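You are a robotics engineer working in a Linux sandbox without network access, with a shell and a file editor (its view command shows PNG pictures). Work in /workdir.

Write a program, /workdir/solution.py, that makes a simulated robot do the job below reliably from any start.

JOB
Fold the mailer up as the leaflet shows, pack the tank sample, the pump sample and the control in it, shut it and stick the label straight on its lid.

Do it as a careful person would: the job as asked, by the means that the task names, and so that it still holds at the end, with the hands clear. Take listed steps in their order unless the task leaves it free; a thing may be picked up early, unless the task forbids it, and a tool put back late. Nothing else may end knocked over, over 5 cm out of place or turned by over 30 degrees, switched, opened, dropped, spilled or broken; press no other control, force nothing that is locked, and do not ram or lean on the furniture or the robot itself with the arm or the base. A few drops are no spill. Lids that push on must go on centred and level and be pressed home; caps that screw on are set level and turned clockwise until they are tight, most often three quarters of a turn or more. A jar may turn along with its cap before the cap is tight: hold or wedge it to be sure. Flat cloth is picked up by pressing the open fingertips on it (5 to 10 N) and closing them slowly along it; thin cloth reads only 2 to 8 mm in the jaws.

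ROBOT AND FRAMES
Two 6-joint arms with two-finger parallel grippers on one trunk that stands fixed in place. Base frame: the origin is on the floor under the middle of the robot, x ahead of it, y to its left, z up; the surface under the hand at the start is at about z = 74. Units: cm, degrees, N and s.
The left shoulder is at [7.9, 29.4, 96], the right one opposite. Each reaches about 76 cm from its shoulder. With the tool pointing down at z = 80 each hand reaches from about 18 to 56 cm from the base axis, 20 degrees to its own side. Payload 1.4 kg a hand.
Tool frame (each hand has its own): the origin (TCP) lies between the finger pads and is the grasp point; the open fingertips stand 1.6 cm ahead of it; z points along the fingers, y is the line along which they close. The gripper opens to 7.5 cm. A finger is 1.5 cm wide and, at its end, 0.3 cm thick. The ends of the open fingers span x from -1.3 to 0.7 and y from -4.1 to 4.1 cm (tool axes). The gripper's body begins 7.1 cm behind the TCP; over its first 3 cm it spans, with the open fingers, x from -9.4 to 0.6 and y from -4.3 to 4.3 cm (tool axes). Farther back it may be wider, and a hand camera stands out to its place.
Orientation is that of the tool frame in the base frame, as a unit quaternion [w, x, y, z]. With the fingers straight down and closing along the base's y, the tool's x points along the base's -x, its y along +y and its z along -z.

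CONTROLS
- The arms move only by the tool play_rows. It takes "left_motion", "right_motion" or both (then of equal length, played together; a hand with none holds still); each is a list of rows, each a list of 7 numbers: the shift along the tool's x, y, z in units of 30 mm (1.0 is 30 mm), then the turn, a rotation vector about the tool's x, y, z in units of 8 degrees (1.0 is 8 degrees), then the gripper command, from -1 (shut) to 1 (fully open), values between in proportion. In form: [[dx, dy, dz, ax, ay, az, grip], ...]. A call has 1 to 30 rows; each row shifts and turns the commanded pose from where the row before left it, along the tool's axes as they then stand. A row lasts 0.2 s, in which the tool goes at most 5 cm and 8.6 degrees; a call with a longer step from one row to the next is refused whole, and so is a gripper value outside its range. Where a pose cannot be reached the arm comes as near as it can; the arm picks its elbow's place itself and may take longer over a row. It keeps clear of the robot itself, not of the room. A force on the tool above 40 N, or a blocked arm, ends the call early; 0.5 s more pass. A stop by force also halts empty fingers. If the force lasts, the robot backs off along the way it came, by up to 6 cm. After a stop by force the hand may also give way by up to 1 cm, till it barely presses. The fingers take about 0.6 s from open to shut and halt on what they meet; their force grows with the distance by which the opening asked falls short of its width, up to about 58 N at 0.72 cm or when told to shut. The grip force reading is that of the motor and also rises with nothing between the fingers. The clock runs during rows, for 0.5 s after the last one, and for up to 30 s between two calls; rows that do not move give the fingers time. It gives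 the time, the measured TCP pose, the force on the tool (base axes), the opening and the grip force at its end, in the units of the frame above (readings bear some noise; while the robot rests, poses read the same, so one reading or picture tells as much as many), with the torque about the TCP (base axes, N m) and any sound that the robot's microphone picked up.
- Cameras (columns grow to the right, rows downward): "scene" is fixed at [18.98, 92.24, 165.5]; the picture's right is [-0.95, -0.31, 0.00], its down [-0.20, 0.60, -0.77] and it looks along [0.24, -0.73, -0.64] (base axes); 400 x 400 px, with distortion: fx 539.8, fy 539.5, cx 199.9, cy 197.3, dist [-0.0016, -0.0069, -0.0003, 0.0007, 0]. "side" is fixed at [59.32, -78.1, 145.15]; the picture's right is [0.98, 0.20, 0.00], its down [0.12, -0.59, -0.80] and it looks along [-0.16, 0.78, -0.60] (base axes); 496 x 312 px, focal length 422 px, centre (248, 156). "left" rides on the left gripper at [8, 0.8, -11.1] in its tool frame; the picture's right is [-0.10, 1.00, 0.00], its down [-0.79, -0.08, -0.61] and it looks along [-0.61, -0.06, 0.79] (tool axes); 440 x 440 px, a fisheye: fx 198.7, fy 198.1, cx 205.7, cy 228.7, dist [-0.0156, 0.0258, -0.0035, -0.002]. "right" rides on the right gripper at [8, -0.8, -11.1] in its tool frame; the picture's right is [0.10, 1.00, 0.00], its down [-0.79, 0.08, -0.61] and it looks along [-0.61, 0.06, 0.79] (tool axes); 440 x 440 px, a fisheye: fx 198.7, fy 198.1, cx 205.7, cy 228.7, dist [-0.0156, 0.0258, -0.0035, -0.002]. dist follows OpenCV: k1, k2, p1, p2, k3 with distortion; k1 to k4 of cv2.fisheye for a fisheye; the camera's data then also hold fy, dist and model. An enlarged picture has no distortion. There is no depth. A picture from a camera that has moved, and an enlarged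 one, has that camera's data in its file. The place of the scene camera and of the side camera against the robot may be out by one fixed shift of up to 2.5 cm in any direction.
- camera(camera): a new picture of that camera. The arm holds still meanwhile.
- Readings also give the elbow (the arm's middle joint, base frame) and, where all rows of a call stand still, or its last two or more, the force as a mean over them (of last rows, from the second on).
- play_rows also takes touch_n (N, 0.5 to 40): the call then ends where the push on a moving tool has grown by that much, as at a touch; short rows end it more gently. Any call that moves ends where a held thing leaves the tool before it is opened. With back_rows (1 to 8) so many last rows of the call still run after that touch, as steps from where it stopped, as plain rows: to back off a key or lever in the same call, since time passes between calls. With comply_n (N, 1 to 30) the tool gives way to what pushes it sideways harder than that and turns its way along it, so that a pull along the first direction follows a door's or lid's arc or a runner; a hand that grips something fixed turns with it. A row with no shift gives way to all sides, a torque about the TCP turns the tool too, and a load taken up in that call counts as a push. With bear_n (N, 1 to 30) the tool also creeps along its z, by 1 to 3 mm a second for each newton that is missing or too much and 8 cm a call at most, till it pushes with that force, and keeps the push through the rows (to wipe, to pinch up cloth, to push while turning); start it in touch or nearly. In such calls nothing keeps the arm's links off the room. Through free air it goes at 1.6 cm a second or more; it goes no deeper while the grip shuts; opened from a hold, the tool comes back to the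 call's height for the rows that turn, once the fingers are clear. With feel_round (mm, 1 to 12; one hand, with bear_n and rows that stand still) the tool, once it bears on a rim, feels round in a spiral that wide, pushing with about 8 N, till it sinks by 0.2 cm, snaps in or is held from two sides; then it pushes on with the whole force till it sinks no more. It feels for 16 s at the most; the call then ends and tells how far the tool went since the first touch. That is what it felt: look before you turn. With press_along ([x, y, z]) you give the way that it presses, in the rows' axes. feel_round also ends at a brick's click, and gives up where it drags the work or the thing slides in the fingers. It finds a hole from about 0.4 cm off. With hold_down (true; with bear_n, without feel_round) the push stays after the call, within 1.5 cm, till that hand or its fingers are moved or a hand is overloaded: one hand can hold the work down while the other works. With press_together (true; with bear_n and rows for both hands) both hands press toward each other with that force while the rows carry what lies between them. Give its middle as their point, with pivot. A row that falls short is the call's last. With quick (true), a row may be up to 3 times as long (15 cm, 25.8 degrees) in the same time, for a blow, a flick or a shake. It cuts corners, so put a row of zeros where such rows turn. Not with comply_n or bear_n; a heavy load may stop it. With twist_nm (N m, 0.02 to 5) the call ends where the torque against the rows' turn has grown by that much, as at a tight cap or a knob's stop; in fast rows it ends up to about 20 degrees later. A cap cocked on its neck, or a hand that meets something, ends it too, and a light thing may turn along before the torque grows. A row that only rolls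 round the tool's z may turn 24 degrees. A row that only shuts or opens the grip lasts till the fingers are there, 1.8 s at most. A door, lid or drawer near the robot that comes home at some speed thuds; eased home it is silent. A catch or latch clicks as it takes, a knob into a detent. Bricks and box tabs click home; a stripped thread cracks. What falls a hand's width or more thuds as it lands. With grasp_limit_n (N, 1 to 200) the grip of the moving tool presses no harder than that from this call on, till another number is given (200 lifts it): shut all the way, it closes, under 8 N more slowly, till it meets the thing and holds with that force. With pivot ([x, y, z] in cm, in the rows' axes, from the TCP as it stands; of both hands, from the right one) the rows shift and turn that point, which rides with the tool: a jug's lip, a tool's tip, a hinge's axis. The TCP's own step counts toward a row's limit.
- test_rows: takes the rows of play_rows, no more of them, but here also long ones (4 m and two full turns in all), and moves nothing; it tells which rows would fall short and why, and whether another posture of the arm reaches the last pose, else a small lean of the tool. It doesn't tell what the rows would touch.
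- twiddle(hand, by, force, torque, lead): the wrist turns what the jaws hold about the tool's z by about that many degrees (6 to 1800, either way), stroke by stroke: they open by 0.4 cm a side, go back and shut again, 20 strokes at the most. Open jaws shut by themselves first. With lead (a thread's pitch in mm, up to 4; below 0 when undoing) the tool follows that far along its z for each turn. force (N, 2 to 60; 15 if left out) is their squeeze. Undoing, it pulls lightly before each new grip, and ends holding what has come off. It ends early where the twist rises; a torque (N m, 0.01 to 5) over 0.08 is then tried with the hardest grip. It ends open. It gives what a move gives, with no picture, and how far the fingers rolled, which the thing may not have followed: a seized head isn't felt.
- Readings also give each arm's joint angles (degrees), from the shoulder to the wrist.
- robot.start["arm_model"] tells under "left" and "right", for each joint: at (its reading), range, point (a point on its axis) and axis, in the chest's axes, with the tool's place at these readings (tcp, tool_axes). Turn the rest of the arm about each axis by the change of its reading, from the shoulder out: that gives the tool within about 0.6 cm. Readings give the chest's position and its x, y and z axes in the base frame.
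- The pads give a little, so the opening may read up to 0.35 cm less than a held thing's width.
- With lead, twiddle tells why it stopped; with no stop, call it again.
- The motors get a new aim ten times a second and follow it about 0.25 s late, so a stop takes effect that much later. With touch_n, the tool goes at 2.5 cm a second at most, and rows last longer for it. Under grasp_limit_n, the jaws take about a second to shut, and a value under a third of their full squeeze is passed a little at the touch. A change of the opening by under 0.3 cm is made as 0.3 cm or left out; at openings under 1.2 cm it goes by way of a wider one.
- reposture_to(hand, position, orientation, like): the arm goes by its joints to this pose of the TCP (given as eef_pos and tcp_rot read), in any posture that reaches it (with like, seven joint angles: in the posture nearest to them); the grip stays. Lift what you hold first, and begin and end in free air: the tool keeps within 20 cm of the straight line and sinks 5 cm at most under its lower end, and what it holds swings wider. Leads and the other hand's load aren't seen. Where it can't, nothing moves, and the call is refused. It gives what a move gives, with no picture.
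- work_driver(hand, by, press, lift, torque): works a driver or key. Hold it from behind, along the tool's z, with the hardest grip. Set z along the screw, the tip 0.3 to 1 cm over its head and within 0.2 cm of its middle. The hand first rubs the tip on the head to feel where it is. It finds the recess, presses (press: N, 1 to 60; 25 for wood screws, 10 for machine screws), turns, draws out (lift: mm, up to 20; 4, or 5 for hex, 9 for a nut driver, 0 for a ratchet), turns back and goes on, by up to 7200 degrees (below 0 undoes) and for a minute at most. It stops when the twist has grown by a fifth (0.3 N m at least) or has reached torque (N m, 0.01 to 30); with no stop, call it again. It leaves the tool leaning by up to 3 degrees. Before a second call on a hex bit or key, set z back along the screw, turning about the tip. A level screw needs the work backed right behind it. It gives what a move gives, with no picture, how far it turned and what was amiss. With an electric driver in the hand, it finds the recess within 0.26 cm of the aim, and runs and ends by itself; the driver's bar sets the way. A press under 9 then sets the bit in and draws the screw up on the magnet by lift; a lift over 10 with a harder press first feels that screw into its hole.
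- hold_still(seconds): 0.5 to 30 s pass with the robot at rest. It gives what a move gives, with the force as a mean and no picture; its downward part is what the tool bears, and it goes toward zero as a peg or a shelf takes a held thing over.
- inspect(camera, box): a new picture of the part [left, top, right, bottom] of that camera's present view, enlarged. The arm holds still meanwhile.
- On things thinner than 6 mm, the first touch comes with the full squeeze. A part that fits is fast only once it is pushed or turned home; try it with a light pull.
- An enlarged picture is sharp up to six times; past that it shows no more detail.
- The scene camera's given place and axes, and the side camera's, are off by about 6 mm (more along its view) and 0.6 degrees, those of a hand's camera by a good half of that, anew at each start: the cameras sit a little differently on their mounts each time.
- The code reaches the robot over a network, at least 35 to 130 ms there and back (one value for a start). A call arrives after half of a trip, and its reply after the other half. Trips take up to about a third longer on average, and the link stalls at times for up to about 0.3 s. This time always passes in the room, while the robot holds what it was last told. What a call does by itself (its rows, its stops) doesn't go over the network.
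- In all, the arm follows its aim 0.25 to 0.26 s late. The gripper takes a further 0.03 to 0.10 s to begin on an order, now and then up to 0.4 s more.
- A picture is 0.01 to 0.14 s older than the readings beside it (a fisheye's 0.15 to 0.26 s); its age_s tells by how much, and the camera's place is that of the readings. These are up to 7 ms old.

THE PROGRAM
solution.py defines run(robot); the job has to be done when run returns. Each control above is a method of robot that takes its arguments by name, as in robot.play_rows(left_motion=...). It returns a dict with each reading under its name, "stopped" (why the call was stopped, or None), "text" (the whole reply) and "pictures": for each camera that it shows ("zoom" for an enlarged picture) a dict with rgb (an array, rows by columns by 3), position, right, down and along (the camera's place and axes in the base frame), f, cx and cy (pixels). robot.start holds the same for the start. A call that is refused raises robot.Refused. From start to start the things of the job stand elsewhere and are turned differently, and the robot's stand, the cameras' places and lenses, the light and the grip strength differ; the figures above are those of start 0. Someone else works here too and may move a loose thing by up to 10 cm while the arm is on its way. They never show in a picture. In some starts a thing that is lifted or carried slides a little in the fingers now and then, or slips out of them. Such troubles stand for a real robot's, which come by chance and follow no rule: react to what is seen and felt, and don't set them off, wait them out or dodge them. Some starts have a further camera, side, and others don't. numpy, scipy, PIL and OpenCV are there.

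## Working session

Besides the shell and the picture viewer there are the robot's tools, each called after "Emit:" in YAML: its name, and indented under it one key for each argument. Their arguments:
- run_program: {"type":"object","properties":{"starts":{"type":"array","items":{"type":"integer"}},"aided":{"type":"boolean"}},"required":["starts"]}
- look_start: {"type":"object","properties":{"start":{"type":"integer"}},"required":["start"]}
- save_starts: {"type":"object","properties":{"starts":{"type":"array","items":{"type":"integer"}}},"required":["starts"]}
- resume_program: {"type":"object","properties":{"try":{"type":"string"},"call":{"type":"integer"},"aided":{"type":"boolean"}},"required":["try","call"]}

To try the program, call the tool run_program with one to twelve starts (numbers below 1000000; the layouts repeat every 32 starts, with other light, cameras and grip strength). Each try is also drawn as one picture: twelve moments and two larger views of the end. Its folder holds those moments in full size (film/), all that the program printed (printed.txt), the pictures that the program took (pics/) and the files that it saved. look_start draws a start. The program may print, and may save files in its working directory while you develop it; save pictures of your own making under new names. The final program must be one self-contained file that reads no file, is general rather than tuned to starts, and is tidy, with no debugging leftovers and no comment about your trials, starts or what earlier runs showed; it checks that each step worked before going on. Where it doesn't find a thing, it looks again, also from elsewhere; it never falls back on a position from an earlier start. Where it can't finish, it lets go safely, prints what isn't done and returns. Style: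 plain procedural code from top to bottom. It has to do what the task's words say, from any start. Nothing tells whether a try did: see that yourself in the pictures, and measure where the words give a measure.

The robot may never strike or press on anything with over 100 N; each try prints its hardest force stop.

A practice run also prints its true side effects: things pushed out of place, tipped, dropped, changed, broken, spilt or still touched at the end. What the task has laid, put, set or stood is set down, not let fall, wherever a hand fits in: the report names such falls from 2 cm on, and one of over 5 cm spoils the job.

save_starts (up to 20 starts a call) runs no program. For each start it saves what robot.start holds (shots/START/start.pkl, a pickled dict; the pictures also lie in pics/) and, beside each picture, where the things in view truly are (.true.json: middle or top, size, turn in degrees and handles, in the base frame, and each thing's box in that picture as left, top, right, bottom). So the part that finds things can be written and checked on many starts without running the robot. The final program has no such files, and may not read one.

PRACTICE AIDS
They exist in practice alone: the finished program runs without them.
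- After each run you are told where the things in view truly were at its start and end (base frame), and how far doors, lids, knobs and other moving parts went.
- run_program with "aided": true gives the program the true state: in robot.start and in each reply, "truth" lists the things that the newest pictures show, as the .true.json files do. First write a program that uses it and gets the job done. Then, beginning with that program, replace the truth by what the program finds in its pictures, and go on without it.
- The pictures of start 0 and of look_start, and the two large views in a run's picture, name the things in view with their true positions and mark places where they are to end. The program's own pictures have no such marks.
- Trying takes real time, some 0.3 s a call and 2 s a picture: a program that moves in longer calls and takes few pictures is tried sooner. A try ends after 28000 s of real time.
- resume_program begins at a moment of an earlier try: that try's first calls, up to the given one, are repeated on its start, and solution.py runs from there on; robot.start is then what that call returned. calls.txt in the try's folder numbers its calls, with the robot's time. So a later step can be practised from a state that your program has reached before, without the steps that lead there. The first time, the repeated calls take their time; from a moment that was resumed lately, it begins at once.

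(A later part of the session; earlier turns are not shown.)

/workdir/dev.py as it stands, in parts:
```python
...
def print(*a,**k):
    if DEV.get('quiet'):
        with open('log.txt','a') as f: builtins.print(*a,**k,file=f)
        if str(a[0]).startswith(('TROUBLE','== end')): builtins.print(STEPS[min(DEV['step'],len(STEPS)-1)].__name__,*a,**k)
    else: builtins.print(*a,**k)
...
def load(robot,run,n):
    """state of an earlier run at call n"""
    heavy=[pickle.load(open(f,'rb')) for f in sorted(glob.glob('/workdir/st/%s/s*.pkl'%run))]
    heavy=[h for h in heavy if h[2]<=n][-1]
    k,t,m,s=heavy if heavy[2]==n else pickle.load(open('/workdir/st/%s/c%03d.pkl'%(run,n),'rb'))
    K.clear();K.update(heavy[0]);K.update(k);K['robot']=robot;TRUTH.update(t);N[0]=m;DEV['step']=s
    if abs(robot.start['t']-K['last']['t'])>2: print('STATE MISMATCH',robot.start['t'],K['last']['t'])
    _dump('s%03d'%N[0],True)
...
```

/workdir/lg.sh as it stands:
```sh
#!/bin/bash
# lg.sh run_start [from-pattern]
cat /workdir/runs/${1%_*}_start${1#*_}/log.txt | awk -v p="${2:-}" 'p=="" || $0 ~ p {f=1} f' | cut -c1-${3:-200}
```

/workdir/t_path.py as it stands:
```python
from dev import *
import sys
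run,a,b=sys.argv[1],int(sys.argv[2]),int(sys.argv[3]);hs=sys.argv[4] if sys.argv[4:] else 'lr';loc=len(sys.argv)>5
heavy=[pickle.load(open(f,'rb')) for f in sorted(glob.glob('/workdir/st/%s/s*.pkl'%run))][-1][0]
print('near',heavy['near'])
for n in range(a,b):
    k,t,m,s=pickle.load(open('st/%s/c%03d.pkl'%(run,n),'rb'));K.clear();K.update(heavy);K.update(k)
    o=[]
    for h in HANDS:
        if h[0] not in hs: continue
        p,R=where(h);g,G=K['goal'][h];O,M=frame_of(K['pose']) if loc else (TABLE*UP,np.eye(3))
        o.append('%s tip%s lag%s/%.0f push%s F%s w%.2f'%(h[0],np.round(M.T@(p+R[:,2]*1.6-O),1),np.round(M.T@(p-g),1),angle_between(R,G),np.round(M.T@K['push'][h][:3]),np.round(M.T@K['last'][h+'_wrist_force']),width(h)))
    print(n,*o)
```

```bash
cd /workdir; ./lg.sh 123_171 '== 1' 170 | grep -v '^TROUBLE.*drag' | head -60; echo; ./lg.sh 123_172 '== 1' 170 | head -50
```

```text
== 1 find_things call 35 t=64 wall=113
   #41 label [63.87 -25.12 -84.4] err [0.04 0.11 0.79]
   #41 tank sample [67.84 35.41] err [-0.29 0.15]
   #41 pump sample [50.79 20.57] err [-0.14 -0]
   #41 control [62.49 18.81] err [-0.24 0.04]
   w[41.25 -2 -85] p[41.25 0 -65] r[41.25 -8 -90] l[41.25 -2 -95] l[41.25 0 -90] f[41.25 -8 -90]
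== 2 lift_front_wall call 41 t=72 wall=226
   #45 [44 -2.6 -81] err [-0.1 0 -0.1]   ~fr=0(-0)
   #47 control [62.66 18.79] err [-0.07 0.03]
   #57 pump sample [54.21 28.34] err [-0.02 -0.03]
   #59 pump sample [54.24 28.55] err [0.01 0.18]
   #74 [44 -2.6 -81] err [0 0 0]  
   ! 77 stopped in row 6 (left hand): the arm was blocked (hand on something outside); the commanded pose is now the measured one
   #90 [42.7 0.6 -74] err [0 0 0.6]   ~fr=0(-0)
   #96 [42.7 0.6 -74] err [0 0 0.6]  
   ! 99 stopped in row 5 (left hand): the arm was blocked (hand on something outside); the commanded pose is now the measured one
   #112 [42.6 0.6 -73] err [0 0 0.4]   ~fr=0(-0)
   #118 [42.6 0.6 -73] err [0 0 0.4]  
   ! 121 stopped in row 5 (left hand): the arm was blocked (hand on something outside); the commanded pose is now the measured one
   #134 [42.7 0.6 -73] err [0 0.1 0.4]   ~fr=0(-0)
   #140 [42.7 0.6 -73] err [0 0 0.4]  
   ! 143 stopped in row 5 (left hand): the arm was blocked (hand on something outside); the commanded pose is now the measured one
   #156 [42.7 0.6 -73] err [0 0.1 0.6]   ~fr=0(-0)
   #162 [42.7 0.6 -73] err [0.1 0 0.6]  
   ! 165 stopped in row 5 (left hand): the arm was blocked (hand on something outside); the commanded pose is now the measured one
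   #178 [42.7 0.7 -73] err [0 0 0.9]   ~fr=0(-0)
   #184 [42.7 0.7 -73] err [0.1 -0.1 0.9]  
   ! 187 stopped in row 5 (left hand): the arm was blocked (hand on something outside); the commanded pose is now the measured one
   #200 [42.8 0.7 -72] err [-0.1 0 0.1]   ~fr=0(-0)
   #206 [42.8 0.7 -72] err [0 0 0.1]  
   ! 209 stopped in row 5 (left hand): the arm was blocked (hand on something outside); the commanded pose is now the measured one
   #222 [42.8 0.7 -72] err [0 0.1 0.2]   ~fr=0(-0)
   #228 [42.8 0.7 -72] err [0.1 0 0.2]  
   ! 231 stopped in row 5 (left hand): the arm was blocked (hand on something outside); the commanded pose is now the measured one
   #244 [42.9 0.8 -72] err [-0.1 0 0.4]   ~fr=0(-0)
   #253 [42.8 0.8 -72] err [0 0 0.4]   fr=5(5)
   ! 258 stopped in row 12 (left hand): the force on the tool passed its limit at 40 N (the readings are from after the stop); the commanded pose is now the measured one
TROUBLE 260 pry_front_wall the left hand was stopped (stopped in row 12 (left hand): the force on the tool passed its limit at 40 N (the 
   ! 263 left hand out of reach, approached as far as the arm can: row 1 (row 1: joint 4 at its end (1 is at the shoulder); short by 3.2 cm and 0.0 degrees)
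   #268 [43.4 0.7 -71] err [-0.1 0.1 0.3]   ~fr=17(17)
   ! 273 stopped in row 12 (left hand): the force on the tool passed its limit at 40 N (the readings are from after the stop); the commanded pose is now the measured one
TROUBLE 275 pry_front_wall the left hand was stopped (stopped in row 12 (left hand): the force on the tool passed its limit at 40 N (the 
   ! 278 left hand out of reach, approached as far as the arm can: row 1 (row 1: joint 4 at its end (1 is at the shoulder); short by 3.3 cm and 0.0 degrees)
   #283 [44.5 0.7 -70] err [0 0 0]   ~fr=23(23)
   #289 [44.5 0.7 -70] err [0 0 0]  
   ! 292 stopped in row 5 (left hand): the arm was blocked (hand on something outside); the commanded pose is now the measured one
   #305 [43.8 0.5 -69] err [0 0.1 0.6]   ~fr=23(23)
   ! 310 stopped in row 12 (left hand): the force on the tool passed its limit at 40 N (the readings are from after the stop); the commanded pose is now the measured one
TROUBLE 312 pry_front_wall the left hand was stopped (stopped in row 12 (left hand): the force on the tool passed its limit at 40 N (the 
   ! 315 left hand out of reach, approached as far as the arm can: row 1 (row 1: joint 4 at its end (1 is at the shoulder); short by 2.8 cm and 0.0 degrees)
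   #320 [47.8 -0.6 -68] err [0 0.1 -0.1]   ~fr=30(31)
   #326 [47.8 -0.6 -68] err [0 0 -0.1]  
   #334 [43.4 -0.2 -66] err [0.1 0 0.2]   fr=30(30)
   ! 340 stopped in row 12 (left hand): the force on the tool passed its limit at 40 N (the readings are from after the stop); the commanded pose is now the measured one
TROUBLE 342 pry_front_wall the left hand was stopped (stopped in row 12 (left hand): the force on the tool passed its limit at 40 N (the 
   ! 345 left hand out of reach, approached as far as the arm can: row 1 (row 1: joint 4 at its end (1 is at the shoulder); short by 2.9 cm and 0.0 degrees)
   #354 [52.4 17.2 -69] err [-8.9 -17.4 3.2] q86/52 tilt 8 fr=60(52)
TROUBLE 354 lift_front_wall the mailer does not look as it should
   #366 [52.4 17.2 -69] err [-8.9 -17.4 3.2] q86/41 tilt 8 fr=60(52)
TROUBLE 366 lift_front_wall the mailer does not look as it should

== 1 find_things call 35 t=62 wall=105
   #41 label [56.72 -33.15 -63.16] err [-0.18 0.22 1.09]
   #41 tank sample [52.31 36.69] err [-0.1 -0.04]
   #41 pump sample [56.67 16.18] err [-0.23 -0.05]
   #41 control [47.57 30.34] err [-0.13 -0.09]
   w[40.5 -2 -85] p[37.5 -2 -80] r[39 -2 -85] l[40.5 -2 -95] l[40.5 0 -90] f[39 -2 -85]
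== 2 lift_front_wall call 41 t=69 wall=191
   #45 [43.2 3.9 -119] err [-0.1 -0.1 0.1]   fr=0(-0)
   #47 pump sample [56.87 16.12] err [-0.04 -0.11]
   #62 [43.2 3.9 -119] err [0 0 0.1]  
   #70 [39.7 -1.3 -91] err [0 0 0]   fr=0(-0)
   #77 [39.7 -1.3 -91] err [0 0.1 0]  
   #85 [39.2 -2 -85] err [0 0 0.5]   ~fr=0(-0)
   #96 [39.1 -1.9 -85] err [0 0 0.3]   fr=5(4)
   #106 [39.1 -1.9 -85] err [0 0 0.3]   fr=7(6)
   ! 111 stopped in row 12 (left hand): the force on the tool passed its limit at 40 N (the readings are from after the stop); the commanded pose is now the measured one
TROUBLE 113 pry_front_wall the left hand was stopped (stopped in row 12 (left hand): the force on the tool passed its limit at 40 N (the 
   ! 116 left hand out of reach, approached as far as the arm can: row 1 (row 1: joint 4 at its end (1 is at the shoulder); short by 2.2 cm and 0.0 degrees)
   #122 [40 -2.1 -84] err [-0.1 0 0.4]   ~fr=16(14)
   ! 127 stopped in row 12 (left hand): the force on the tool passed its limit at 40 N (the readings are from after the stop); the commanded pose is now the measured one
TROUBLE 129 pry_front_wall the left hand was stopped (stopped in row 12 (left hand): the force on the tool passed its limit at 40 N (the 
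   ! 132 left hand out of reach, approached as far as the arm can: row 1 (row 1: joint 4 at its end (1 is at the shoulder); short by 1.9 cm and 0.0 degrees)
   #138 [40.8 -2.3 -83] err [0 0 0.2]   ~fr=22(20)
   #144 [40.8 -2.3 -83] err [0 0 0.3]  
   #152 [39.9 -2.2 -81] err [-0.1 -0.1 0.4]   ~fr=22(22)
   #163 [40.9 -2.4 -79] err [0 0 -0.5]   fr=26(25)
   ! 168 stopped in row 12 (left hand): the force on the tool passed its limit at 40 N (the readings are from after the stop); the commanded pose is now the measured one
TROUBLE 170 pry_front_wall the left hand was stopped (stopped in row 12 (left hand): the force on the tool passed its limit at 40 N (the 
   ! 173 left hand out of reach, approached as far as the arm can: row 1 (row 1: joint 4 at its end (1 is at the shoulder); short by 1.6 cm and 0.0 degrees)
   #184 [47.2 16.8 -91] err [-6.3 -19.2 11.5] q92/54 tilt 7 fr=36(48)
TROUBLE 184 lift_front_wall the mailer does not look as it should
   #197 [47.2 16.8 -91] err [-6.3 -19.2 11.5] q83/50 tilt 7 fr=36(48)
TROUBLE 197 lift_front_wall the mailer does not look as it should
   #210 [47.2 16.8 -91] err [-6.3 -19.2 11.5] q83/52 tilt 7 fr=36(48)
TROUBLE 210 lift_front_wall the mailer does not look as it should
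   #223 [47.2 16.8 -91] err [-6.3 -19.2 11.5] q83/51 tilt 7 fr=36(48)
TROUBLE 223 lift_front_wall the mailer does not look as it should
   #228 [47.2 16.8 -91] err [-6.3 -19.2 11.5]  tilt 7
    fail
```

```bash
cd /workdir; ./lg.sh 123_165 '== 7' 200 | head -70; echo ------; ./lg.sh 123_176 '== 8' 200 | head -30; echo -----; ./lg.sh 123_187 '== 9' 200 | head -50
```

```text
== 7 fold_left_ears call 223 t=388 wall=1295
   #226 [41.8 -9 -91] err [0.4 -0.1 -0.2]  tilt 3 ~fr=88 bk=87(87) RfrE=89 ~RbkE=89 Router=90 Rtop=90 Rinner=90
   #239 [39.3 -5.3 -97] err [0.2 -0.5 0.3] q89/70 tilt 4
   #256 [40.4 -5.5 -99] err [0.4 0 0.7]  tilt 2 ~LbkE=79(87) ~Lwing=7
   #263 [38.8 -4.7 -95] err [0.6 -0.1 0.5] q86/73 tilt 3 Lwing=16
   #272 [39.1 -4.8 -96] err [0.3 -0.3 0.6]  tilt 2 ~LfrE=104(85)
== 8 fold_left_side call 272 t=457 wall=1555
   ! 280 stopped in row 12 (left hand): the force on the tool passed its limit at 40 N (the readings are from after the stop); the commanded pose is now the measured one
TROUBLE 282 fold_left_side the left hand was stopped (stopped in row 12 (left hand): the force on the tool passed its limit at 40 N (the 
   #294 [39.2 -5.1 -96] err [0.3 -0.1 0.6] q83/61  fr=89(88) ~bk=88(88) ~LfrE=86 ~LbkE=90 ~Louter=65(46) ~Ltop=1(21) ~Linner=0(-0) ~Lwing=23
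   #298 [39.2 -5.1 -96] err [0.3 -0.1 0.5] q83/63  ~bk=88(88)
TROUBLE 317 fold_left_side the left side wall did not click home
   #324 [36.7 -7.1 -72] err [0.3 0 -0.4] q89/72  fr=89(89) ~bk=88(88) ~LbkE=84 ~Louter=51(51) ~Ltop=8(4) ~Linner=1(4) ~Lwing=78
   #327 [36.7 -7.1 -72] err [0.3 0 -0.3] q89/73  ~bk=88(88)
   #336 [39.1 -5.1 -95] err [0.3 0 0.2]  
   ! 341 stopped in row 27 (left hand): the held thing left the tool; the commanded pose is now the measured one
   ! 349 heard: click
== 9 pack_jars call 353 t=607 wall=2016
   #362 [36.7 -3.9 -102] err [0.4 -0.1 0.7] q82/74  bk=89(92) LfrE=89 ~LbkE=89 Louter=90 Ltop=81 Linner=98 Lwing=84
   #366 [36.7 -3.9 -102] err [0.4 -0.1 0.7] q86/69  bk=89(92)
   #376 [42.1 -1.7 -92] err [0.4 -0.1 0.4] q87/65  lid=4 Lwing=75
   #382 [39.1 -0.2 -91] err [0.6 0 0.8] q87/69 
   #389 [39.2 -0.3 -91] err [0.3 0.1 0]   bk=90(91) lid=1
   #391 tank sample [57.63 32.73] err [-0.08 0.28]
   #399 [39.2 -0.3 -91] err [0.3 0 -0.1] q81/72  bk=90(91)
   #402 behind left [2 -2.47 4.99] 8.5
   #409 tank sample [42.02 -3.52] err [0.21 2.32]
   #413 [40.9 -17.4 -96] err [0.4 -0.1 0.2] q85/72  ~bk=90(91) Lwing=84
   #417 [40.9 -17.4 -96] err [0.4 -0.1 0.3] q86/72  ~bk=90(91)
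   #427 [40.8 -1.9 -91] err [0.3 0 -0.1] q82/64  Ltop=84 Lwing=75
   #433 [38.9 -0.5 -90] err [0.6 0.2 -0.9] q78/63 tilt 2
   #440 [39.1 -0.6 -91] err [0.3 0 0.1] q87/73  bk=90(91) Linner=96
   #442 pump sample [53.82 44.43] err [-0.09 0.08]
   #450 [39.1 -0.6 -91] err [0.3 0 0] q78/70  bk=90(91)
   #453 behind left [2.25 -2.17 4.86] 8.2
   #460 pump sample [39.76 -0.14] err [0.24 -0.1]
   #464 [40.9 -15.2 -95] err [0.4 -0.2 0] q89/68  ~bk=90(90) Lwing=84
   #467 [40.9 -15.2 -95] err [0.3 -0.1 0.2] q91/72  ~bk=90(90)
   #477 [41.7 -1.6 -91] err [0.2 0 -0.2] q86/61  lid=5 Lwing=75
   #483 [39.5 -0.4 -90] err [0.3 0.1 0] q81/63 
   #490 [39.6 -0.5 -90] err [0.2 0.1 -0.6] q87/73  bk=90(90) lid=1
   #492 control [51.06 33.16] err [-0.05 0.1]
   #499 [39.6 -0.5 -90] err [0.3 0 -1] q84/70  bk=90(90)
   #507 control [39.6 4.59] err [0.18 -0.07]
   #512 [41.7 -9.7 -95] err [0.3 -0.1 -0.1] q88/72  bk=90(90) Lwing=84
   #514 [41.7 -9.7 -95] err [0.3 -0.1 0.1]   bk=90(90)
   #524 [41.6 -1.7 -91] err [0.2 0 0.1] q86/64  lid=5 Lwing=74
   #530 [39.2 -0.5 -90] err [0.5 0.2 -0.6] q77/64 
   #537 [39.4 -0.6 -91] err [0.3 0.1 -0.4] q85/70  bk=90(89) lid=2 Lwing=77
== 10 fold_right_wing call 537 t=808 wall=2479
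   #541 [39.4 -0.6 -91] err [0.3 0.1 0] q85/72  bk=90(92) lid=2(-1)
== 11 shut_lid call 562 t=852 wall=2578
   #566 [40 -1 -91] err [0.3 -0.4 0.6]   ~bk=90(89) ~lid=0(1) Rwing=89
   #590 [40.1 -1.7 -92] err [0 0.1 -0.4]   tuck=29(34) Lwing=172
   #594 [39.9 -1.6 -93] err [0 0 0.2]   lid=26(29) tuck=29(34)
   #607 [40.2 -1.7 -93] err [0.1 0 -0.3]   lid=29(30) tuck=102 Lwing=103
   #631 [40.1 -2 -92] err [0.3 0 0.8]   lid=92(91) tuck=88(90) Lwing=103(90)
== 12 stick_label call 631 t=944 wall=2823
   #636 label [57.35 -16.26 -90.03] err [0.23 0.29 0.74]
   #645 [40.1 -2 -92] err [0.2 0.1 1.1]   lid=92(89)
   #682 [40.1 -1.9 -92] err [0.1 -0.2 0.9]  
The label is 0.2 cm from its place and turned by 0 degrees.
== end call 688 t=1031 wall=2971
------
== 8 fold_left_side call 335 t=562 wall=1724
   ! 344 heard: click | stopped in row 27 (left hand): the held thing left the tool; the commanded pose is now the measured one
== 9 pack_jars call 356 t=608 wall=1861
   #365 [41.2 -3.6 -95] err [-0.5 1.3 0] q64/74  bk=89(90) LfrE=89 ~LbkE=89 Louter=90 Ltop=90 Linner=89
TROUBLE 365 pack_jars the mailer does not look as it should
   #377 [41.2 -3.6 -95] err [-0.5 1.3 0] q64/73  bk=89(90)
TROUBLE 377 pack_jars the mailer does not look as it should
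   #389 [41.2 -3.6 -95] err [-0.5 1.3 0] q65/73  bk=89(90)
TROUBLE 389 pack_jars the mailer does not look as it should
   #401 [41.2 -3.6 -95] err [-0.5 1.3 0] q65/73  bk=89(90)
TROUBLE 401 pack_jars the mailer does not look as it should
   #406 [41.2 -3.6 -95] err [-0.5 1.3 0]  
    fail
-----
== 9 pack_jars call 310 t=574 wall=1768
   #314 [39.4 -4 -95] err [0.2 -0.2 0.5] q92/74  bk=89(89) LfrE=89 LbkE=89 Louter=90 Ltop=85 Linner=94
   #318 [39.4 -4 -95] err [0.2 -0.2 0.5] q92/73  bk=89(89)
   #328 [38.5 -0.4 -91] err [0.4 0.1 0.9] q86/71 tilt 2
   #335 [38.8 -0.5 -92] err [0.2 -0.1 0]   bk=89(89)
   #337 tank sample [49.65 32.09] err [-0.09 0.2]
   #344 [38.8 -0.5 -92] err [0.2 0.1 -0.3] q91/73  bk=89(89)
   #352 tank sample [39.99 -3.99] err [-0.05 -0.47]
   #357 [38.8 -0.5 -92] err [0.2 0 -0.2]   bk=89(89)
   #359 pump sample [64.11 27.92] err [-0.03 0.33]
   #366 [38.8 -0.5 -92] err [0.2 0.1 -0.3]   bk=89(89)
   #374 pump sample [40.09 0.33] err [-0.05 -0.46]
   #379 [38.8 -0.5 -92] err [0.2 0 -0.2]   bk=89(89)
   #381 control [28.82 28.6] err [-0.22 -0.08]
   #389 [38.8 -0.5 -92] err [0.2 0.1 -0.3]   bk=89(89)
   #392 behind left [1.08 -0.96 2.47] 4.1
   #399 control None 
   #404 [38.9 -0.5 -92] err [0.1 0 -0.1]   bk=89(89)
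   #408 control None 
   #412 control None 
TROUBLE 412 pack_jars the control is not in view
   #415 [38.9 -0.5 -92] err [0 -0.1 -0.1]   ~bk=89(89)
   #419 control None 
   #423 control None 
TROUBLE 423 pack_jars the control is not in view
   #426 [38.9 -0.5 -92] err [0 -0.1 -0.1]   ~bk=89(89)
   #430 control None 
   #434 control None 
TROUBLE 434 pack_jars the control is not in view
   #437 [38.9 -0.5 -92] err [0 -0.1 -0.1]   ~bk=89(89)
   #441 control None 
   #445 control None 
TROUBLE 445 pack_jars the control is not in view
   #446 [38.9 -0.5 -92] err [0 -0.1 -0.1]  
    fail l lag=[-0.4 -0.1 -0.3]/0.5 w=7.46 push=[0 0 0 0 0 0]
```

```bash
cd /workdir; python3 t_path.py 123_171 96 102 lr | cut -c1-220; python3 t_path.py 123_172 107 118 l loc| cut -c1-220;  python3 t_path.py 123_172 164 175 l loc| cut -c1-220; python3 - <<'E'
import pickle,numpy as np
for n in (110,111,112,113,114,115,116,117):
    k=pickle.load(open('/workdir/st/123_172/c%03d.pkl'%n,'rb'))[0];print(n,k['last']['left_joint angles'],k['last']['text'].split('\n')[-3:] if n in(111,) else '')
k=pickle.load(open('/workdir/st/123_171/c099.pkl','rb'))[0];print(k['last']['text'])
E
```

```text
near 35.25
96 l tip[57.5 9 4.8] lag[-0.1 0.1 0.3]/0 push[0 0 0] F[0 1 0] w0.00 r tip[45.8 -10.4 4.6] lag[-0.1 -0.2 0.1]/0 push[0 0 0] F[-6 -3 2] w0.00
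97 l tip[57.7 8.7 0.9] lag[0.2 -0.1 0.4]/0 push[0 0 0] F[0 0 2] w0.00 r tip[46.1 -10.3 0.8] lag[0.1 -0.1 0.3]/0 push[0 0 0] F[0 0 1] w0.00
98 l tip[57.5 8.9 0.3] lag[0 0.1 -0.1]/1 push[0 0 -9] F[-2 1 10] w0.00 r tip[45.9 -10.5 0.4] lag[-0.1 -0.3 -0.1]/1 push[0 0 -9] F[-6 -4 11] w0.00
99 l tip[57.7 9 0.9] lag[0 0 0]/0 push[0 0 0] F[-1 -1 0] w0.00 r tip[46.2 -10.4 0.6] lag[0 0 0]/0 push[0 0 0] F[0 0 0] w0.00
100 l tip[57.5 9.1 0.8] lag[-0.1 0.1 -0.1]/1 push[0 0 0] F[0 0 0] w0.00 r tip[46.2 -10.4 0.6] lag[0 0 0]/0 push[0 0 0] F[0 0 0] w0.00
101 l tip[57.7 9 0.9] lag[0 0 0]/0 push[0 0 0] F[0 0 0] w0.00 r tip[46.1 -10.4 0.6] lag[0 0 0]/0 push[0 0 0] F[-1 0 0] w0.00
near 24.25
107 l tip[-3.2 -7.5 1.8] lag[0.3 -0.1 0.2]/1 push[0 0 0] F[3 1 1] w7.50
108 l tip[-3.3 -7.5 1.1] lag[0.2 -0.1 0.2]/1 push[0 0 0] F[-2 -1 1] w7.50
109 l tip[-3.6 -8 0] lag[-0.1 -0.5 -0.1]/1 push[0 0 -16] F[-2 -3 17] w7.50
110 l tip[-3.6 -7.7 0] lag[-0.1 -0.4 -0.2]/1 push[0 0 -16] F[-2 -3 18] w6.54
111 l tip[-2.9 -6.7 2.2] lag[0 0 0]/0 push[0 0 0] F[3 3 -2] w5.34
112 l tip[-2.9 -6.8 2.4] lag[0 0 0.2]/0 push[0 0 0] F[3 2 0] w5.60
113 l tip[-2.9 -6.8 2.3] lag[0 0 0.1]/0 push[0 0 0] F[1 0 0] w5.60
114 l tip[-2.9 -6.7 2.1] lag[0.1 0 -0.1]/0 push[0 0 0] F[-2 -1 0] w0.00
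115 l tip[-3 -6.8 2] lag[0 0 -0.2]/0 push[0 0 0] F[1 2 0] w3.00
116 l tip[-1.1 -4.1 2.9] lag[0 0 0]/0 push[0 0 0] F[-6 -9 0] w3.00
117 l tip[-1.1 -4.1 2.8] lag[0 0 -0.2]/0 push[0 0 0] F[-5 -6 0] w3.00
near 24.25
164 l tip[-3.4 -7.2 1.8] lag[0.1 -0.2 0.1]/0 push[0 0 0] F[1 0 1] w7.50
165 l tip[-3.4 -7.1 1.1] lag[0.1 -0.1 0.2]/0 push[0 0 0] F[1 0 1] w7.50
166 l tip[-3.7 -7.5 0] lag[-0.1 -0.5 -0.1]/1 push[0 0 -16] F[1 -1 17] w7.50
167 l tip[-3.6 -7.2 0] lag[-0.1 -0.4 -0.2]/1 push[0 0 -16] F[4 2 17] w6.48
168 l tip[-2.5 -5.9 2] lag[0 0 0]/0 push[0 0 0] F[7 6 0] w4.76
169 l tip[-2.5 -5.9 2.1] lag[0 0 0]/0 push[0 0 0] F[0 1 1] w4.76
170 l tip[-2.5 -5.9 2] lag[0 0 0]/0 push[0 0 0] F[0 0 0] w4.76
171 l tip[-2.5 -5.7 3] lag[0.1 0.2 1]/1 push[0 0 0] F[-1 -2 4] w2.72
172 l tip[-2.5 -5.8 2.6] lag[0 0.1 0.6]/0 push[0 0 0] F[-2 -2 1] w3.96
173 l tip[-0.2 -3.1 3] lag[0 0 0]/0 push[0 0 0] F[3 2 -2] w3.96
174 l tip[-0.2 -3.2 2.9] lag[0 0 -0.1]/0 push[0 0 0] F[-9 -8 1] w3.94
110 [55.8, 44.5, 0.0, 95.3, 35.7, 92.4, -29.3] 
111 [43.7, 70.8, 0.0, 47.6, 82.5, 65.7, -46.3] ['chest axes: [[1.0, 0.0, 0.0], [0.0, 1.0, 0.0], [0.0, 0.0, 1.0]]', 'stops so far: 1, the hardest at 40 N', 'stopped in row 12 (left hand): the force on the tool passed its limit at 40 N (the readings are from after the stop); the commanded pose is now the measured one']
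112 [43.7, 70.4, 0.0, 48.1, 82.2, 65.4, -46.1] 
113 [43.7, 70.4, 0.0, 48.0, 82.2, 65.4, -46.1] 
114 [43.7, 71.1, 0.0, 47.3, 82.4, 65.7, -46.1] 
115 [43.8, 71.0, 0.0, 47.7, 82.2, 65.7, -46.1] 
116 [42.8, 71.5, 0.0, 41.4, 81.8, 65.9, -47.1] 
117 [42.8, 71.5, 0.0, 41.7, 81.3, 66.0, -46.9] 
t: 200.1
left_eef_pos: [56.76, 8.88, 76.58]
left_tcp_rot: [0.325, 0.189, 0.923, -0.084]
left_wrist_force: [-0.8, -0.6, -0.1]
left_moment: [-0.04, -0.1, 0.01]
left_width: 0.0
left_gripper_force: 33.0
left_joint angles: [21.8, 51.3, 0.0, 87.6, 1.9, 87.2, -0.4]
left_elbow: [27.0, 21.58, 112.5]
right_eef_pos: [45.35, -11.03, 75.75]
right_tcp_rot: [0.19, -0.199, 0.96, 0.059]
right_wrist_force: [0.1, -0.2, 0.1]
right_moment: [0.05, 0.0, 0.03]
right_width: 0.0
right_gripper_force: 36.8
right_joint angles: [25.0, 40.7, 0.0, 103.6, 12.8, 88.5, 1.8]
right_elbow: [23.39, -21.91, 115.98]
left joints allow a turn about the tool's z of: [120.0, -120.0]
right joints allow a turn about the tool's z of: [120.0, -120.0]
chest position: [-0.01, -0.01, 96.0]
chest axes: [[1.0, 0.0, 0.0], [0.0, 1.0, 0.0], [0.0, 0.0, 1.0]]
stops so far: 2
stopped in row 5 (left hand): the arm was blocked (hand on something outside); the commanded pose is now the measured one
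```

```bash
cd /workdir; cat src/g_jars.py src/d_things.py | cut -c1-220
```

```text
# ---------------------------------------------------------------- jars

# The TCP's height over a held jar's foot, the jars' places across the mailer, and how the hand may lean.
JAR_GRIP, SEATS, SEAT_ROW, LEANS = 2.9, dict(zip(JARS, (4.3, 0.1, -4.1))), -0.7, (28, 35, 42, 48)


def jar_tool(azimuth, lean):
    return spin(UP, azimuth) @ tool((tan(lean), tan(7), -1), (-1, 0, 0))


def jar_stop(spot, azimuth, lean, foot=0.0, opening=0):
    return vec(*spot[:2], TABLE + foot + JAR_GRIP), jar_tool(azimuth, lean), opening


def jar_approach(spot, others, leans):
    """The best way for the left hand to stand at a jar: its merit, azimuth and lean."""
    blocks, best = [jar_block(other) for other in others] + mailer_blocks() + [TRUNK], (-np.inf, 0, 0)
    for lean in leans:
        for azimuth in sorted(range(-110, 111, 20), key=abs):
            stop = jar_stop(spot, azimuth, lean, 0, 5.6)
            merit = min(16, 12 * min(gap(hand_balls(*backed(stop, by)), blocks) for by in (0, 4)) + 2) - 0.3 * (lean - 28)
            if merit > best[0]:
                best = max(best, (min(merit, slack('left', *stop[:2]), slack('left', *backed(stop, 7)[:2])), azimuth, lean))
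    return best


def search_jar(name):
    """Look for a jar all over the table, from further places if need be."""
    K['jars'].pop(name, None)
    views = [overview('left')] + fixed_views()
    spot = find_jar(views, name)
    if spot is None:
        park('left')
        spot = find_jar(views + fixed_views() + [look('left')], name)
    need(spot is not None, f'the {name} is not in view')
    K['jars'][name] = spot


def pick_jar(name, leans):
    """Take a jar from the table, after a last look from close by. Returns the hand's azimuth and lean."""
    for _ in range(4):
        spot = K['jars'][name]
        merit, azimuth, lean = jar_approach(spot, [other for key, other in K['jars'].items() if key != name], leans)
        need(merit > -3, f'the {name} stands where the left hand cannot take it')
        travel('left', backed(jar_stop(spot, azimuth, lean, 0, OPEN), 7), rest=1)
        seen = find_jar([look('left')], name, spot, 13)
        if seen is None:
            search_jar(name)
            continue
        K['jars'][name] = seen
        if np.linalg.norm(seen - spot) < 1.5:
            settle('left')
            stop = jar_stop(seen, azimuth, lean)
            follow('left', [backed(stop, 5, 5.6), backed(stop, 0, 5.6)], speed=1.5)
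            set_jaws('left', 0, rest=4, grasp_limit_n=25)
            if 2.9 < width('left') < 4:
                K['load'] = name
                del K['jars'][name]
                return azimuth, lean
            set_jaws('left', 5.6, grasp_limit_n=200)
            follow('left', [backed(stop, 7, OPEN)])
    raise Trouble(f'the {name} could not be taken')


def carry_jar(spots, azimuths, lean):
    """Carry the held jar through spots, as low as the other jars allow, with the hand turned as given at each."""
    line = np.vstack([np.linspace(a, b, 20) for a, b in zip(spots, spots[1:])])
    height = 4.8 if any(np.linalg.norm(line - other, axis=1).min() < 7.5 for other in K['jars'].values()) else 2.0
    steps = np.column_stack([spots, azimuths])
    stops = [jar_stop(step[:2], step[2], lean, height) for a, b in zip(steps, steps[1:]) for step in np.linspace(a, b, 3)]
    K['way_down'] = [stops[0], jar_stop(spots[0], azimuths[0], lean)]
    follow('left', stops[:1], speed=1.2, carrying=True)
    follow('left', stops[1:], speed=2.5, turning=7, carrying=True)
    K['way_down'] = stops[::-1] + K['way_down'][1:]
    need(width('left') > 2.9, f"the {K['load']} slipped out")


def set_jar_down(stop, opening):
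    p, R, _ = stop
    move('left', p + 0.8 * UP, R, speed=1.2, carrying=True)
    if fell_behind('left'):
        move('left', p + 0.8 * UP, R, speed=1.2, carrying=True)
    settle('left')
    move('left', p, speed=0.4, push=-2 * UP, rest=1)
    set_jaws('left', opening, grasp_limit_n=200, push=0)
    K.update(load=None, way_down=[])
    follow('left', [backed(stop, 4, opening), (p - 4 * R[:, 2] + 6 * UP, R, opening)], speed=2, rest=1)


def bare_table(views):
    """A map (as of table_map) of how far each place is from anything that does not look like the table."""
    votes = 0
    for view in map(uncovered, views):
        seen = table_map(view, view['open']) > 0.9
        colour = colour_map(view)
        x, y = np.mgrid[0:100:0.5, -60:70:0.5]
        sure = seen & (np.abs(x - 50) < 12) & (y > 0) & (y < 35) & (colour[..., 2] - colour[..., 0] < 0.25)
        if sure.sum() > 200:
            tint = colour - colour.mean(2, keepdims=True)
            rough = cv2.morphologyEx(colour.mean(2), cv2.MORPH_GRADIENT, np.ones((3, 3)))
            plain = (np.abs(tint - np.median(tint[sure], 0)).max(2) < 0.1) & (rough < 0.2)
            votes = votes + seen * np.where(plain, 1.0, -1.0)
    return cv2.distanceTransform(np.uint8(cv2.medianBlur(np.uint8(votes > 0), 3)), cv2.DIST_L2, 3) / 2


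def shift_jar(name, now, later):
    """Set a jar at a handy place out of the way of some balls, if it can be also of those to come later."""
    others, lying, spots = [other for key, other in K['jars'].items() if key != name], mailer_balls(), []
    for spot in np.mgrid[max(26, K['near'] + 4):70:2.0, 6:50:2.0].reshape(2, -1).T:
        block, room = [jar_block(spot)], K['bare'][int(2 * spot[0]), int(2 * spot[1] + 120)]
        if room > 3 and min([np.linalg.norm(spot - other) for other in others] + [9]) > 5.5 and min(gap(now, block), gap(lying, block)) > 1.3:
            spots.append((8 * min(gap(later, block), 2.5) + 2 * min(room, 5) - 0.1 * np.linalg.norm(spot - (50, 22)), tuple(spot)))
    lean = jar_approach(K['jars'][name], others, LEANS)[2]
    spot = next((vec(*spot) for _, spot in sorted(spots, reverse=True)[:60]
                 if jar_approach(spot, others, (lean,))[0] > 6 and jar_approach(spot, others, LEANS[:2])[0] > 8), None)
    need(spot is not None, f'there is no free place for the {name}')
    azimuth, lean = pick_jar(name, (lean,))
    turned = jar_approach(spot, others, (lean,))[1]
    line = np.linspace(where('left')[0][:2], spot, 9)
    handy = line[np.abs(np.linalg.norm(line - K['arm']['left']['point'][0][:2], axis=1) - 38).argmin()]
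    carry_jar([line[0], handy, handy, spot], (azimuth, azimuth, turned, turned), lean)
    set_jar_down(jar_stop(spot, turned, lean), 5.6)
    K['jars'][name] = spot


def clear_jars(now, later):
    now, later = (balls[balls[:, 2] - balls[:, 3] < TABLE + JAR_HEIGHT + 1.5] for balls in (now, np.vstack([later, mailer_balls()])))
    for name in sorted(K['jars'], key=lambda name: -K['jars'][name][0]):
        if gap(now, [jar_block(K['jars'][name])]) < 0.8:
            shift_jar(name, now, later)


def pack_jar(name):
    """Set a jar on its seat in the mailer. One that needs the hand to lean too far for that is first brought nearer."""
    if jar_approach(K['jars'][name], [other for key, other in K['jars'].items() if key != name], LEANS[:2])[0] < 3:
        lane = np.vstack([mailer_balls(), [(*place(-16, y, 3), 6) for y in (0, 5)]])
        shift_jar(name, lane, lane)
    azimuth, lean = pick_jar(name, LEANS[:2])
    x, y, _ = (where('left')[0] - place(0, 0, 0)) @ frame_of(K['pose'])[1]
    round_wing = [place(x, y, 0), place(min(x, -23), max(y, 0), 0), place(-23, -0.3, 0), place(-16.5, -0.3, 0)]
    carry_jar([spot[:2] for spot in round_wing], (azimuth, azimuth, K['pose'][2], K['pose'][2]), lean)
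    refit(back=4)
    need(near_site(K['sites']['lid'], 1.6), 'the mailer has been moved')
    door, seat = place(-13.5, SEAT_ROW, 0), place(SEATS[name], SEAT_ROW, 0)
    follow('left', [jar_stop(door, K['pose'][2], lean, 7.2), jar_stop(seat, K['pose'][2], lean, 7.2)], speed=2.5, carrying=True)
    K['way_down'] = [jar_stop(seat, K['pose'][2], lean, CARD)]
    set_jar_down(K['way_down'][0], 4.4)
    views = [look('left')] + fixed_views(place(0, 0, 3), 30)
    if find_jar(views, name, seat, 2.5, CARD) is not None:
        K['packed'].append(name)
    follow('left', [jar_stop(place(-22, -0.3, 0), K['pose'][2], lean, 9, OPEN)], rest=1)


# ---------------------------------------------------------------- seeing the jars and the label

JARS = ('tank sample', 'pump sample', 'control')
CAP = JAR_HEIGHT - 0.45
LABEL_HALF = vec(3.0, 4.0)


def cap_colour(rgb, name):
    """How much each pixel has the colour of a jar's cap (yellow, red or green), from 0 to 1."""
    f = cv2.GaussianBlur(rgb.astype(np.float32), (0, 0), 0.7)
    r, g, b = np.moveaxis(f / (f.sum(2, keepdims=True) + 15), 2, 0)
    strength = (np.minimum(g - b, 0.42 - 3 * np.abs(r - g - 0.09)) / 0.25, (r - np.maximum(g, b)) / 0.36, (g - np.maximum(r, b)) / 0.15)
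    return np.clip(strength[JARS.index(name)], 0, 1)


def best_place(views, images, z, shape, near=None, radius=0.0):
    """Where on a level a shape fits the views' images best: the place, and the mean fit in the views that show it."""
    fits, shares = [], []
    for view, image in zip(views, images):
        seen = table_map(view, view['open'], z)
        shares.append(np.clip(cv2.filter2D(seen, -1, np.abs(shape) / np.abs(shape).sum()) * 3 - 1.8, 0, 1))
        fits.append(cv2.filter2D(table_map(view, image, z) * seen, -1, shape) * shares[-1])
    fit = sum(fits) / (np.maximum(sum(shares), 1) + 0.25)
    x, y = np.mgrid[0:100:0.5, -60:70:0.5]
    fit[(x < 15) | (x > 85)] = -1
    if near is not None:
        fit[np.hypot(x - near[0], y - near[1]) > radius] = -1
    k = np.unravel_index(np.argmax(fit), fit.shape)
    return vec(x[k], y[k]), fit[k]


def uncovered(view):
    return view if 'open' in view else dict(view, open=unhidden(view).astype(np.float32))


def find_jar(views, name, near=None, radius=0.0, foot=0.0):
    """Where a jar stands, with its foot so far over the table; None if the views do not show it."""
    views, z = [uncovered(view) for view in views], TABLE + foot + CAP
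    images = [cap_colour(view['rgb'], name) for view in views]
    r = np.hypot(*np.mgrid[-4:4.1:0.5, -4:4.1:0.5])
    disc, ring = r < 1.6, (r > 2.6) & (r < 3.6)
    spot, fit = best_place(views, images, z, np.float32(disc / disc.sum() - 1.3 * ring / ring.sum()), near, radius)
    if fit < (0.25 if foot else 0.42):
        return None
    offsets, middles = np.mgrid[-3.4:3.5:0.1, -3.4:3.5:0.1].reshape(2, -1).T, []
    offsets = offsets[np.linalg.norm(offsets, axis=1) < 3.4]
    for view, image in zip(views, images):
        u = project(view, np.column_stack([spot + offsets, np.full(len(offsets), z)]))
        colour = sample(image, u)
        cap = colour > (np.percentile(colour, 90) + np.percentile(colour, 20)) / 2
        if np.percentile(colour, 90) > 0.5 and 800 < cap.sum() < 2200:
            whole = sample(view['open'], u[cap]).mean()
            middles.append((spot + offsets[cap].mean(0), (whole ** 8 + 0.01) / np.linalg.norm(view['p'] - vec(*spot, z)) ** 3))
    return np.average([m for m, _ in middles], 0, [w for _, w in middles]) if middles else spot


def whiteness(view, size):
    """How white each pixel is, with print filled in; a pixel is so many cm wide."""
    f = cv2.GaussianBlur(view['rgb'].min(2).astype(np.float32), (0, 0), 0.6)
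    return cv2.morphologyEx(f / np.percentile(f, 99.5), cv2.MORPH_CLOSE, np.ones((2 * int(0.35 / size) + 1,) * 2))


def pixel_size(view, point):
    return np.linalg.norm(point - view['p']) / view['f'][0]


def colour_map(view):
    """A view laid onto the table (as of table_map), as logarithms of its colours."""
    return np.log(np.stack([table_map(view, channel) for channel in cv2.split(cv2.GaussianBlur(view['rgb'], (0, 0), 1).astype(np.float32))], 2) + 8)


def table_edge(views):
    """How far ahead the table begins: at the farthest even step in colour that runs right across the views. None if they show none."""
    x = np.arange(0, 100, 0.5)
    seen, stepping = np.full(len(x), 20), np.zeros(len(x))
    for view in views:
        bare = table_map(view, (blue_score(view['rgb']) <= 0) * np.float32(unhidden(view, standing_things()))) > 0.9
        free = cv2.erode(np.uint8(bare), np.ones((9, 3)))[:, 60:190] > 0
        steps = cv2.filter2D(colour_map(view), -1, np.float32([[-1], [-1], [0], [0], [0], [1], [1]]) / 2)[:, 60:190]
        for k in np.flatnonzero((free.sum(1) > 10) & (x > 15) & (x < 44)):
            usual = np.median(steps[k, free[k]], 0)
            seen[k] += free[k].sum()
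            stepping[k] += (steps[k, free[k]] @ usual > 0.18 * np.linalg.norm(usual)).sum() * (np.linalg.norm(usual) > 0.18)
    clear = stepping / seen > 0.5
    return x[clear & (x > x[clear].max() - 3)].mean() if clear.any() else None


def search_label(views, near=None, radius=0.0):
    """Poses at which something white lies on something dark like the label on its feeder, the likeliest first."""
    images = [np.clip(whiteness(view, 0.17), 0.25, 1) for view in views]
    grid, found = np.mgrid[-11:11.1:0.5, -11:11.1:0.5].transpose(1, 2, 0), []
    for yaw in range(-170, -9, 10):
        x, y = np.moveaxis(grid @ spin(UP, yaw)[:2, :2], 2, 0)
        white = (np.abs(x) < 2.8) & (np.abs(y) < 3.8)
        dark = (np.abs(x) < 5.4) & (y > -0.8) & (y < 9.3) & ((np.abs(x) > 3.5) | (y > 4.5))
        rim_ = (np.abs(x) < 4.4) & (np.abs(y) < 5.4) & ((np.abs(x) > 3.3) | (np.abs(y) > 4.3))
        shape = white / white.sum() - 0.7 * dark / dark.sum() - 0.5 * rim_ / rim_.sum()
        spot, fit = best_place(views, images, TABLE + FEEDER_HEIGHT, np.float32(shape), near, radius)
        found.append((fit, (*spot, yaw)))
    return [vec(*pose) for fit, pose in sorted(found, reverse=True)[:6] if fit > 0.18]


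def fit_label(views, origin, axes, spread):
    """Fit the label's frame to its edges, within a spread of shifts and turns along its own axes.

    Returns the frame and the share of the unhidden edge that was found."""
    edge = rim([(-3, -4), (3, -4), (3, 4), (-3, 4)], 0.25)
    edge = edge[(np.abs(edge[:, 0, :2]) < LABEL_HALF - 0.3).any(1)]
    views, spread, x = [dict(uncovered(view), white=whiteness(view, pixel_size(view, origin))) for view in views], np.array(spread, float), np.zeros(6)

    def frame_at(x):
        return origin + axes @ x[:3], axes @ turn(np.radians(x[3:]))

    def misfit(x, marks):
        p, A = frame_at(x)
        return np.concatenate([((project(view, p + local @ A.T) - found) * n).sum(1) * size / 0.15
                               for view, local, found, n, size in marks])

    for reach in (1.4, 0.8, 0.45, 0.25):
        (p, A), marks, shown = frame_at(x), [], 0
        for view in views:
            size = pixel_size(view, p)
            u, n = picture_normals(view, p + edge[:, 0] @ A.T, edge[:, 1] @ A.T, edge[:, 2] @ A.T)
            found, fall, before = find_steps(view['white'], u, n, float(max(2, round(reach / size))))
            free = sample(view['open'], u) > 0.5
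            good = free & (fall > 0.07) & (before > 0.45)
            marks.append((view, edge[good, 0], found[good], n[good], size))
            shown += free.sum()
        x, misfits = robust_fit(lambda x: misfit(x, marks), x, 0, spread, max(0.7, reach / 0.4))
    return *frame_at(x), (np.abs(misfits) < 1).sum() / max(shown, 40)


def find_label(views, near=None, radius=0.0):
    """The label's pose on its feeder; None if the views do not show it."""
    views = [uncovered(view) for view in views]
    fits = [fit_label(views, origin + FEEDER_HEIGHT * UP, axes, (1, 1, 0.03, 0.1, 0.1, 10))
            for origin, axes in map(frame_of, search_label(views, near, radius))]
    p, A, share = max(fits, key=lambda fit: fit[2], default=(None, None, 0))
    return vec(p[0], p[1], np.degrees(np.arctan2(A[1, 0], A[0, 0]))) if share > 0.5 else None
```

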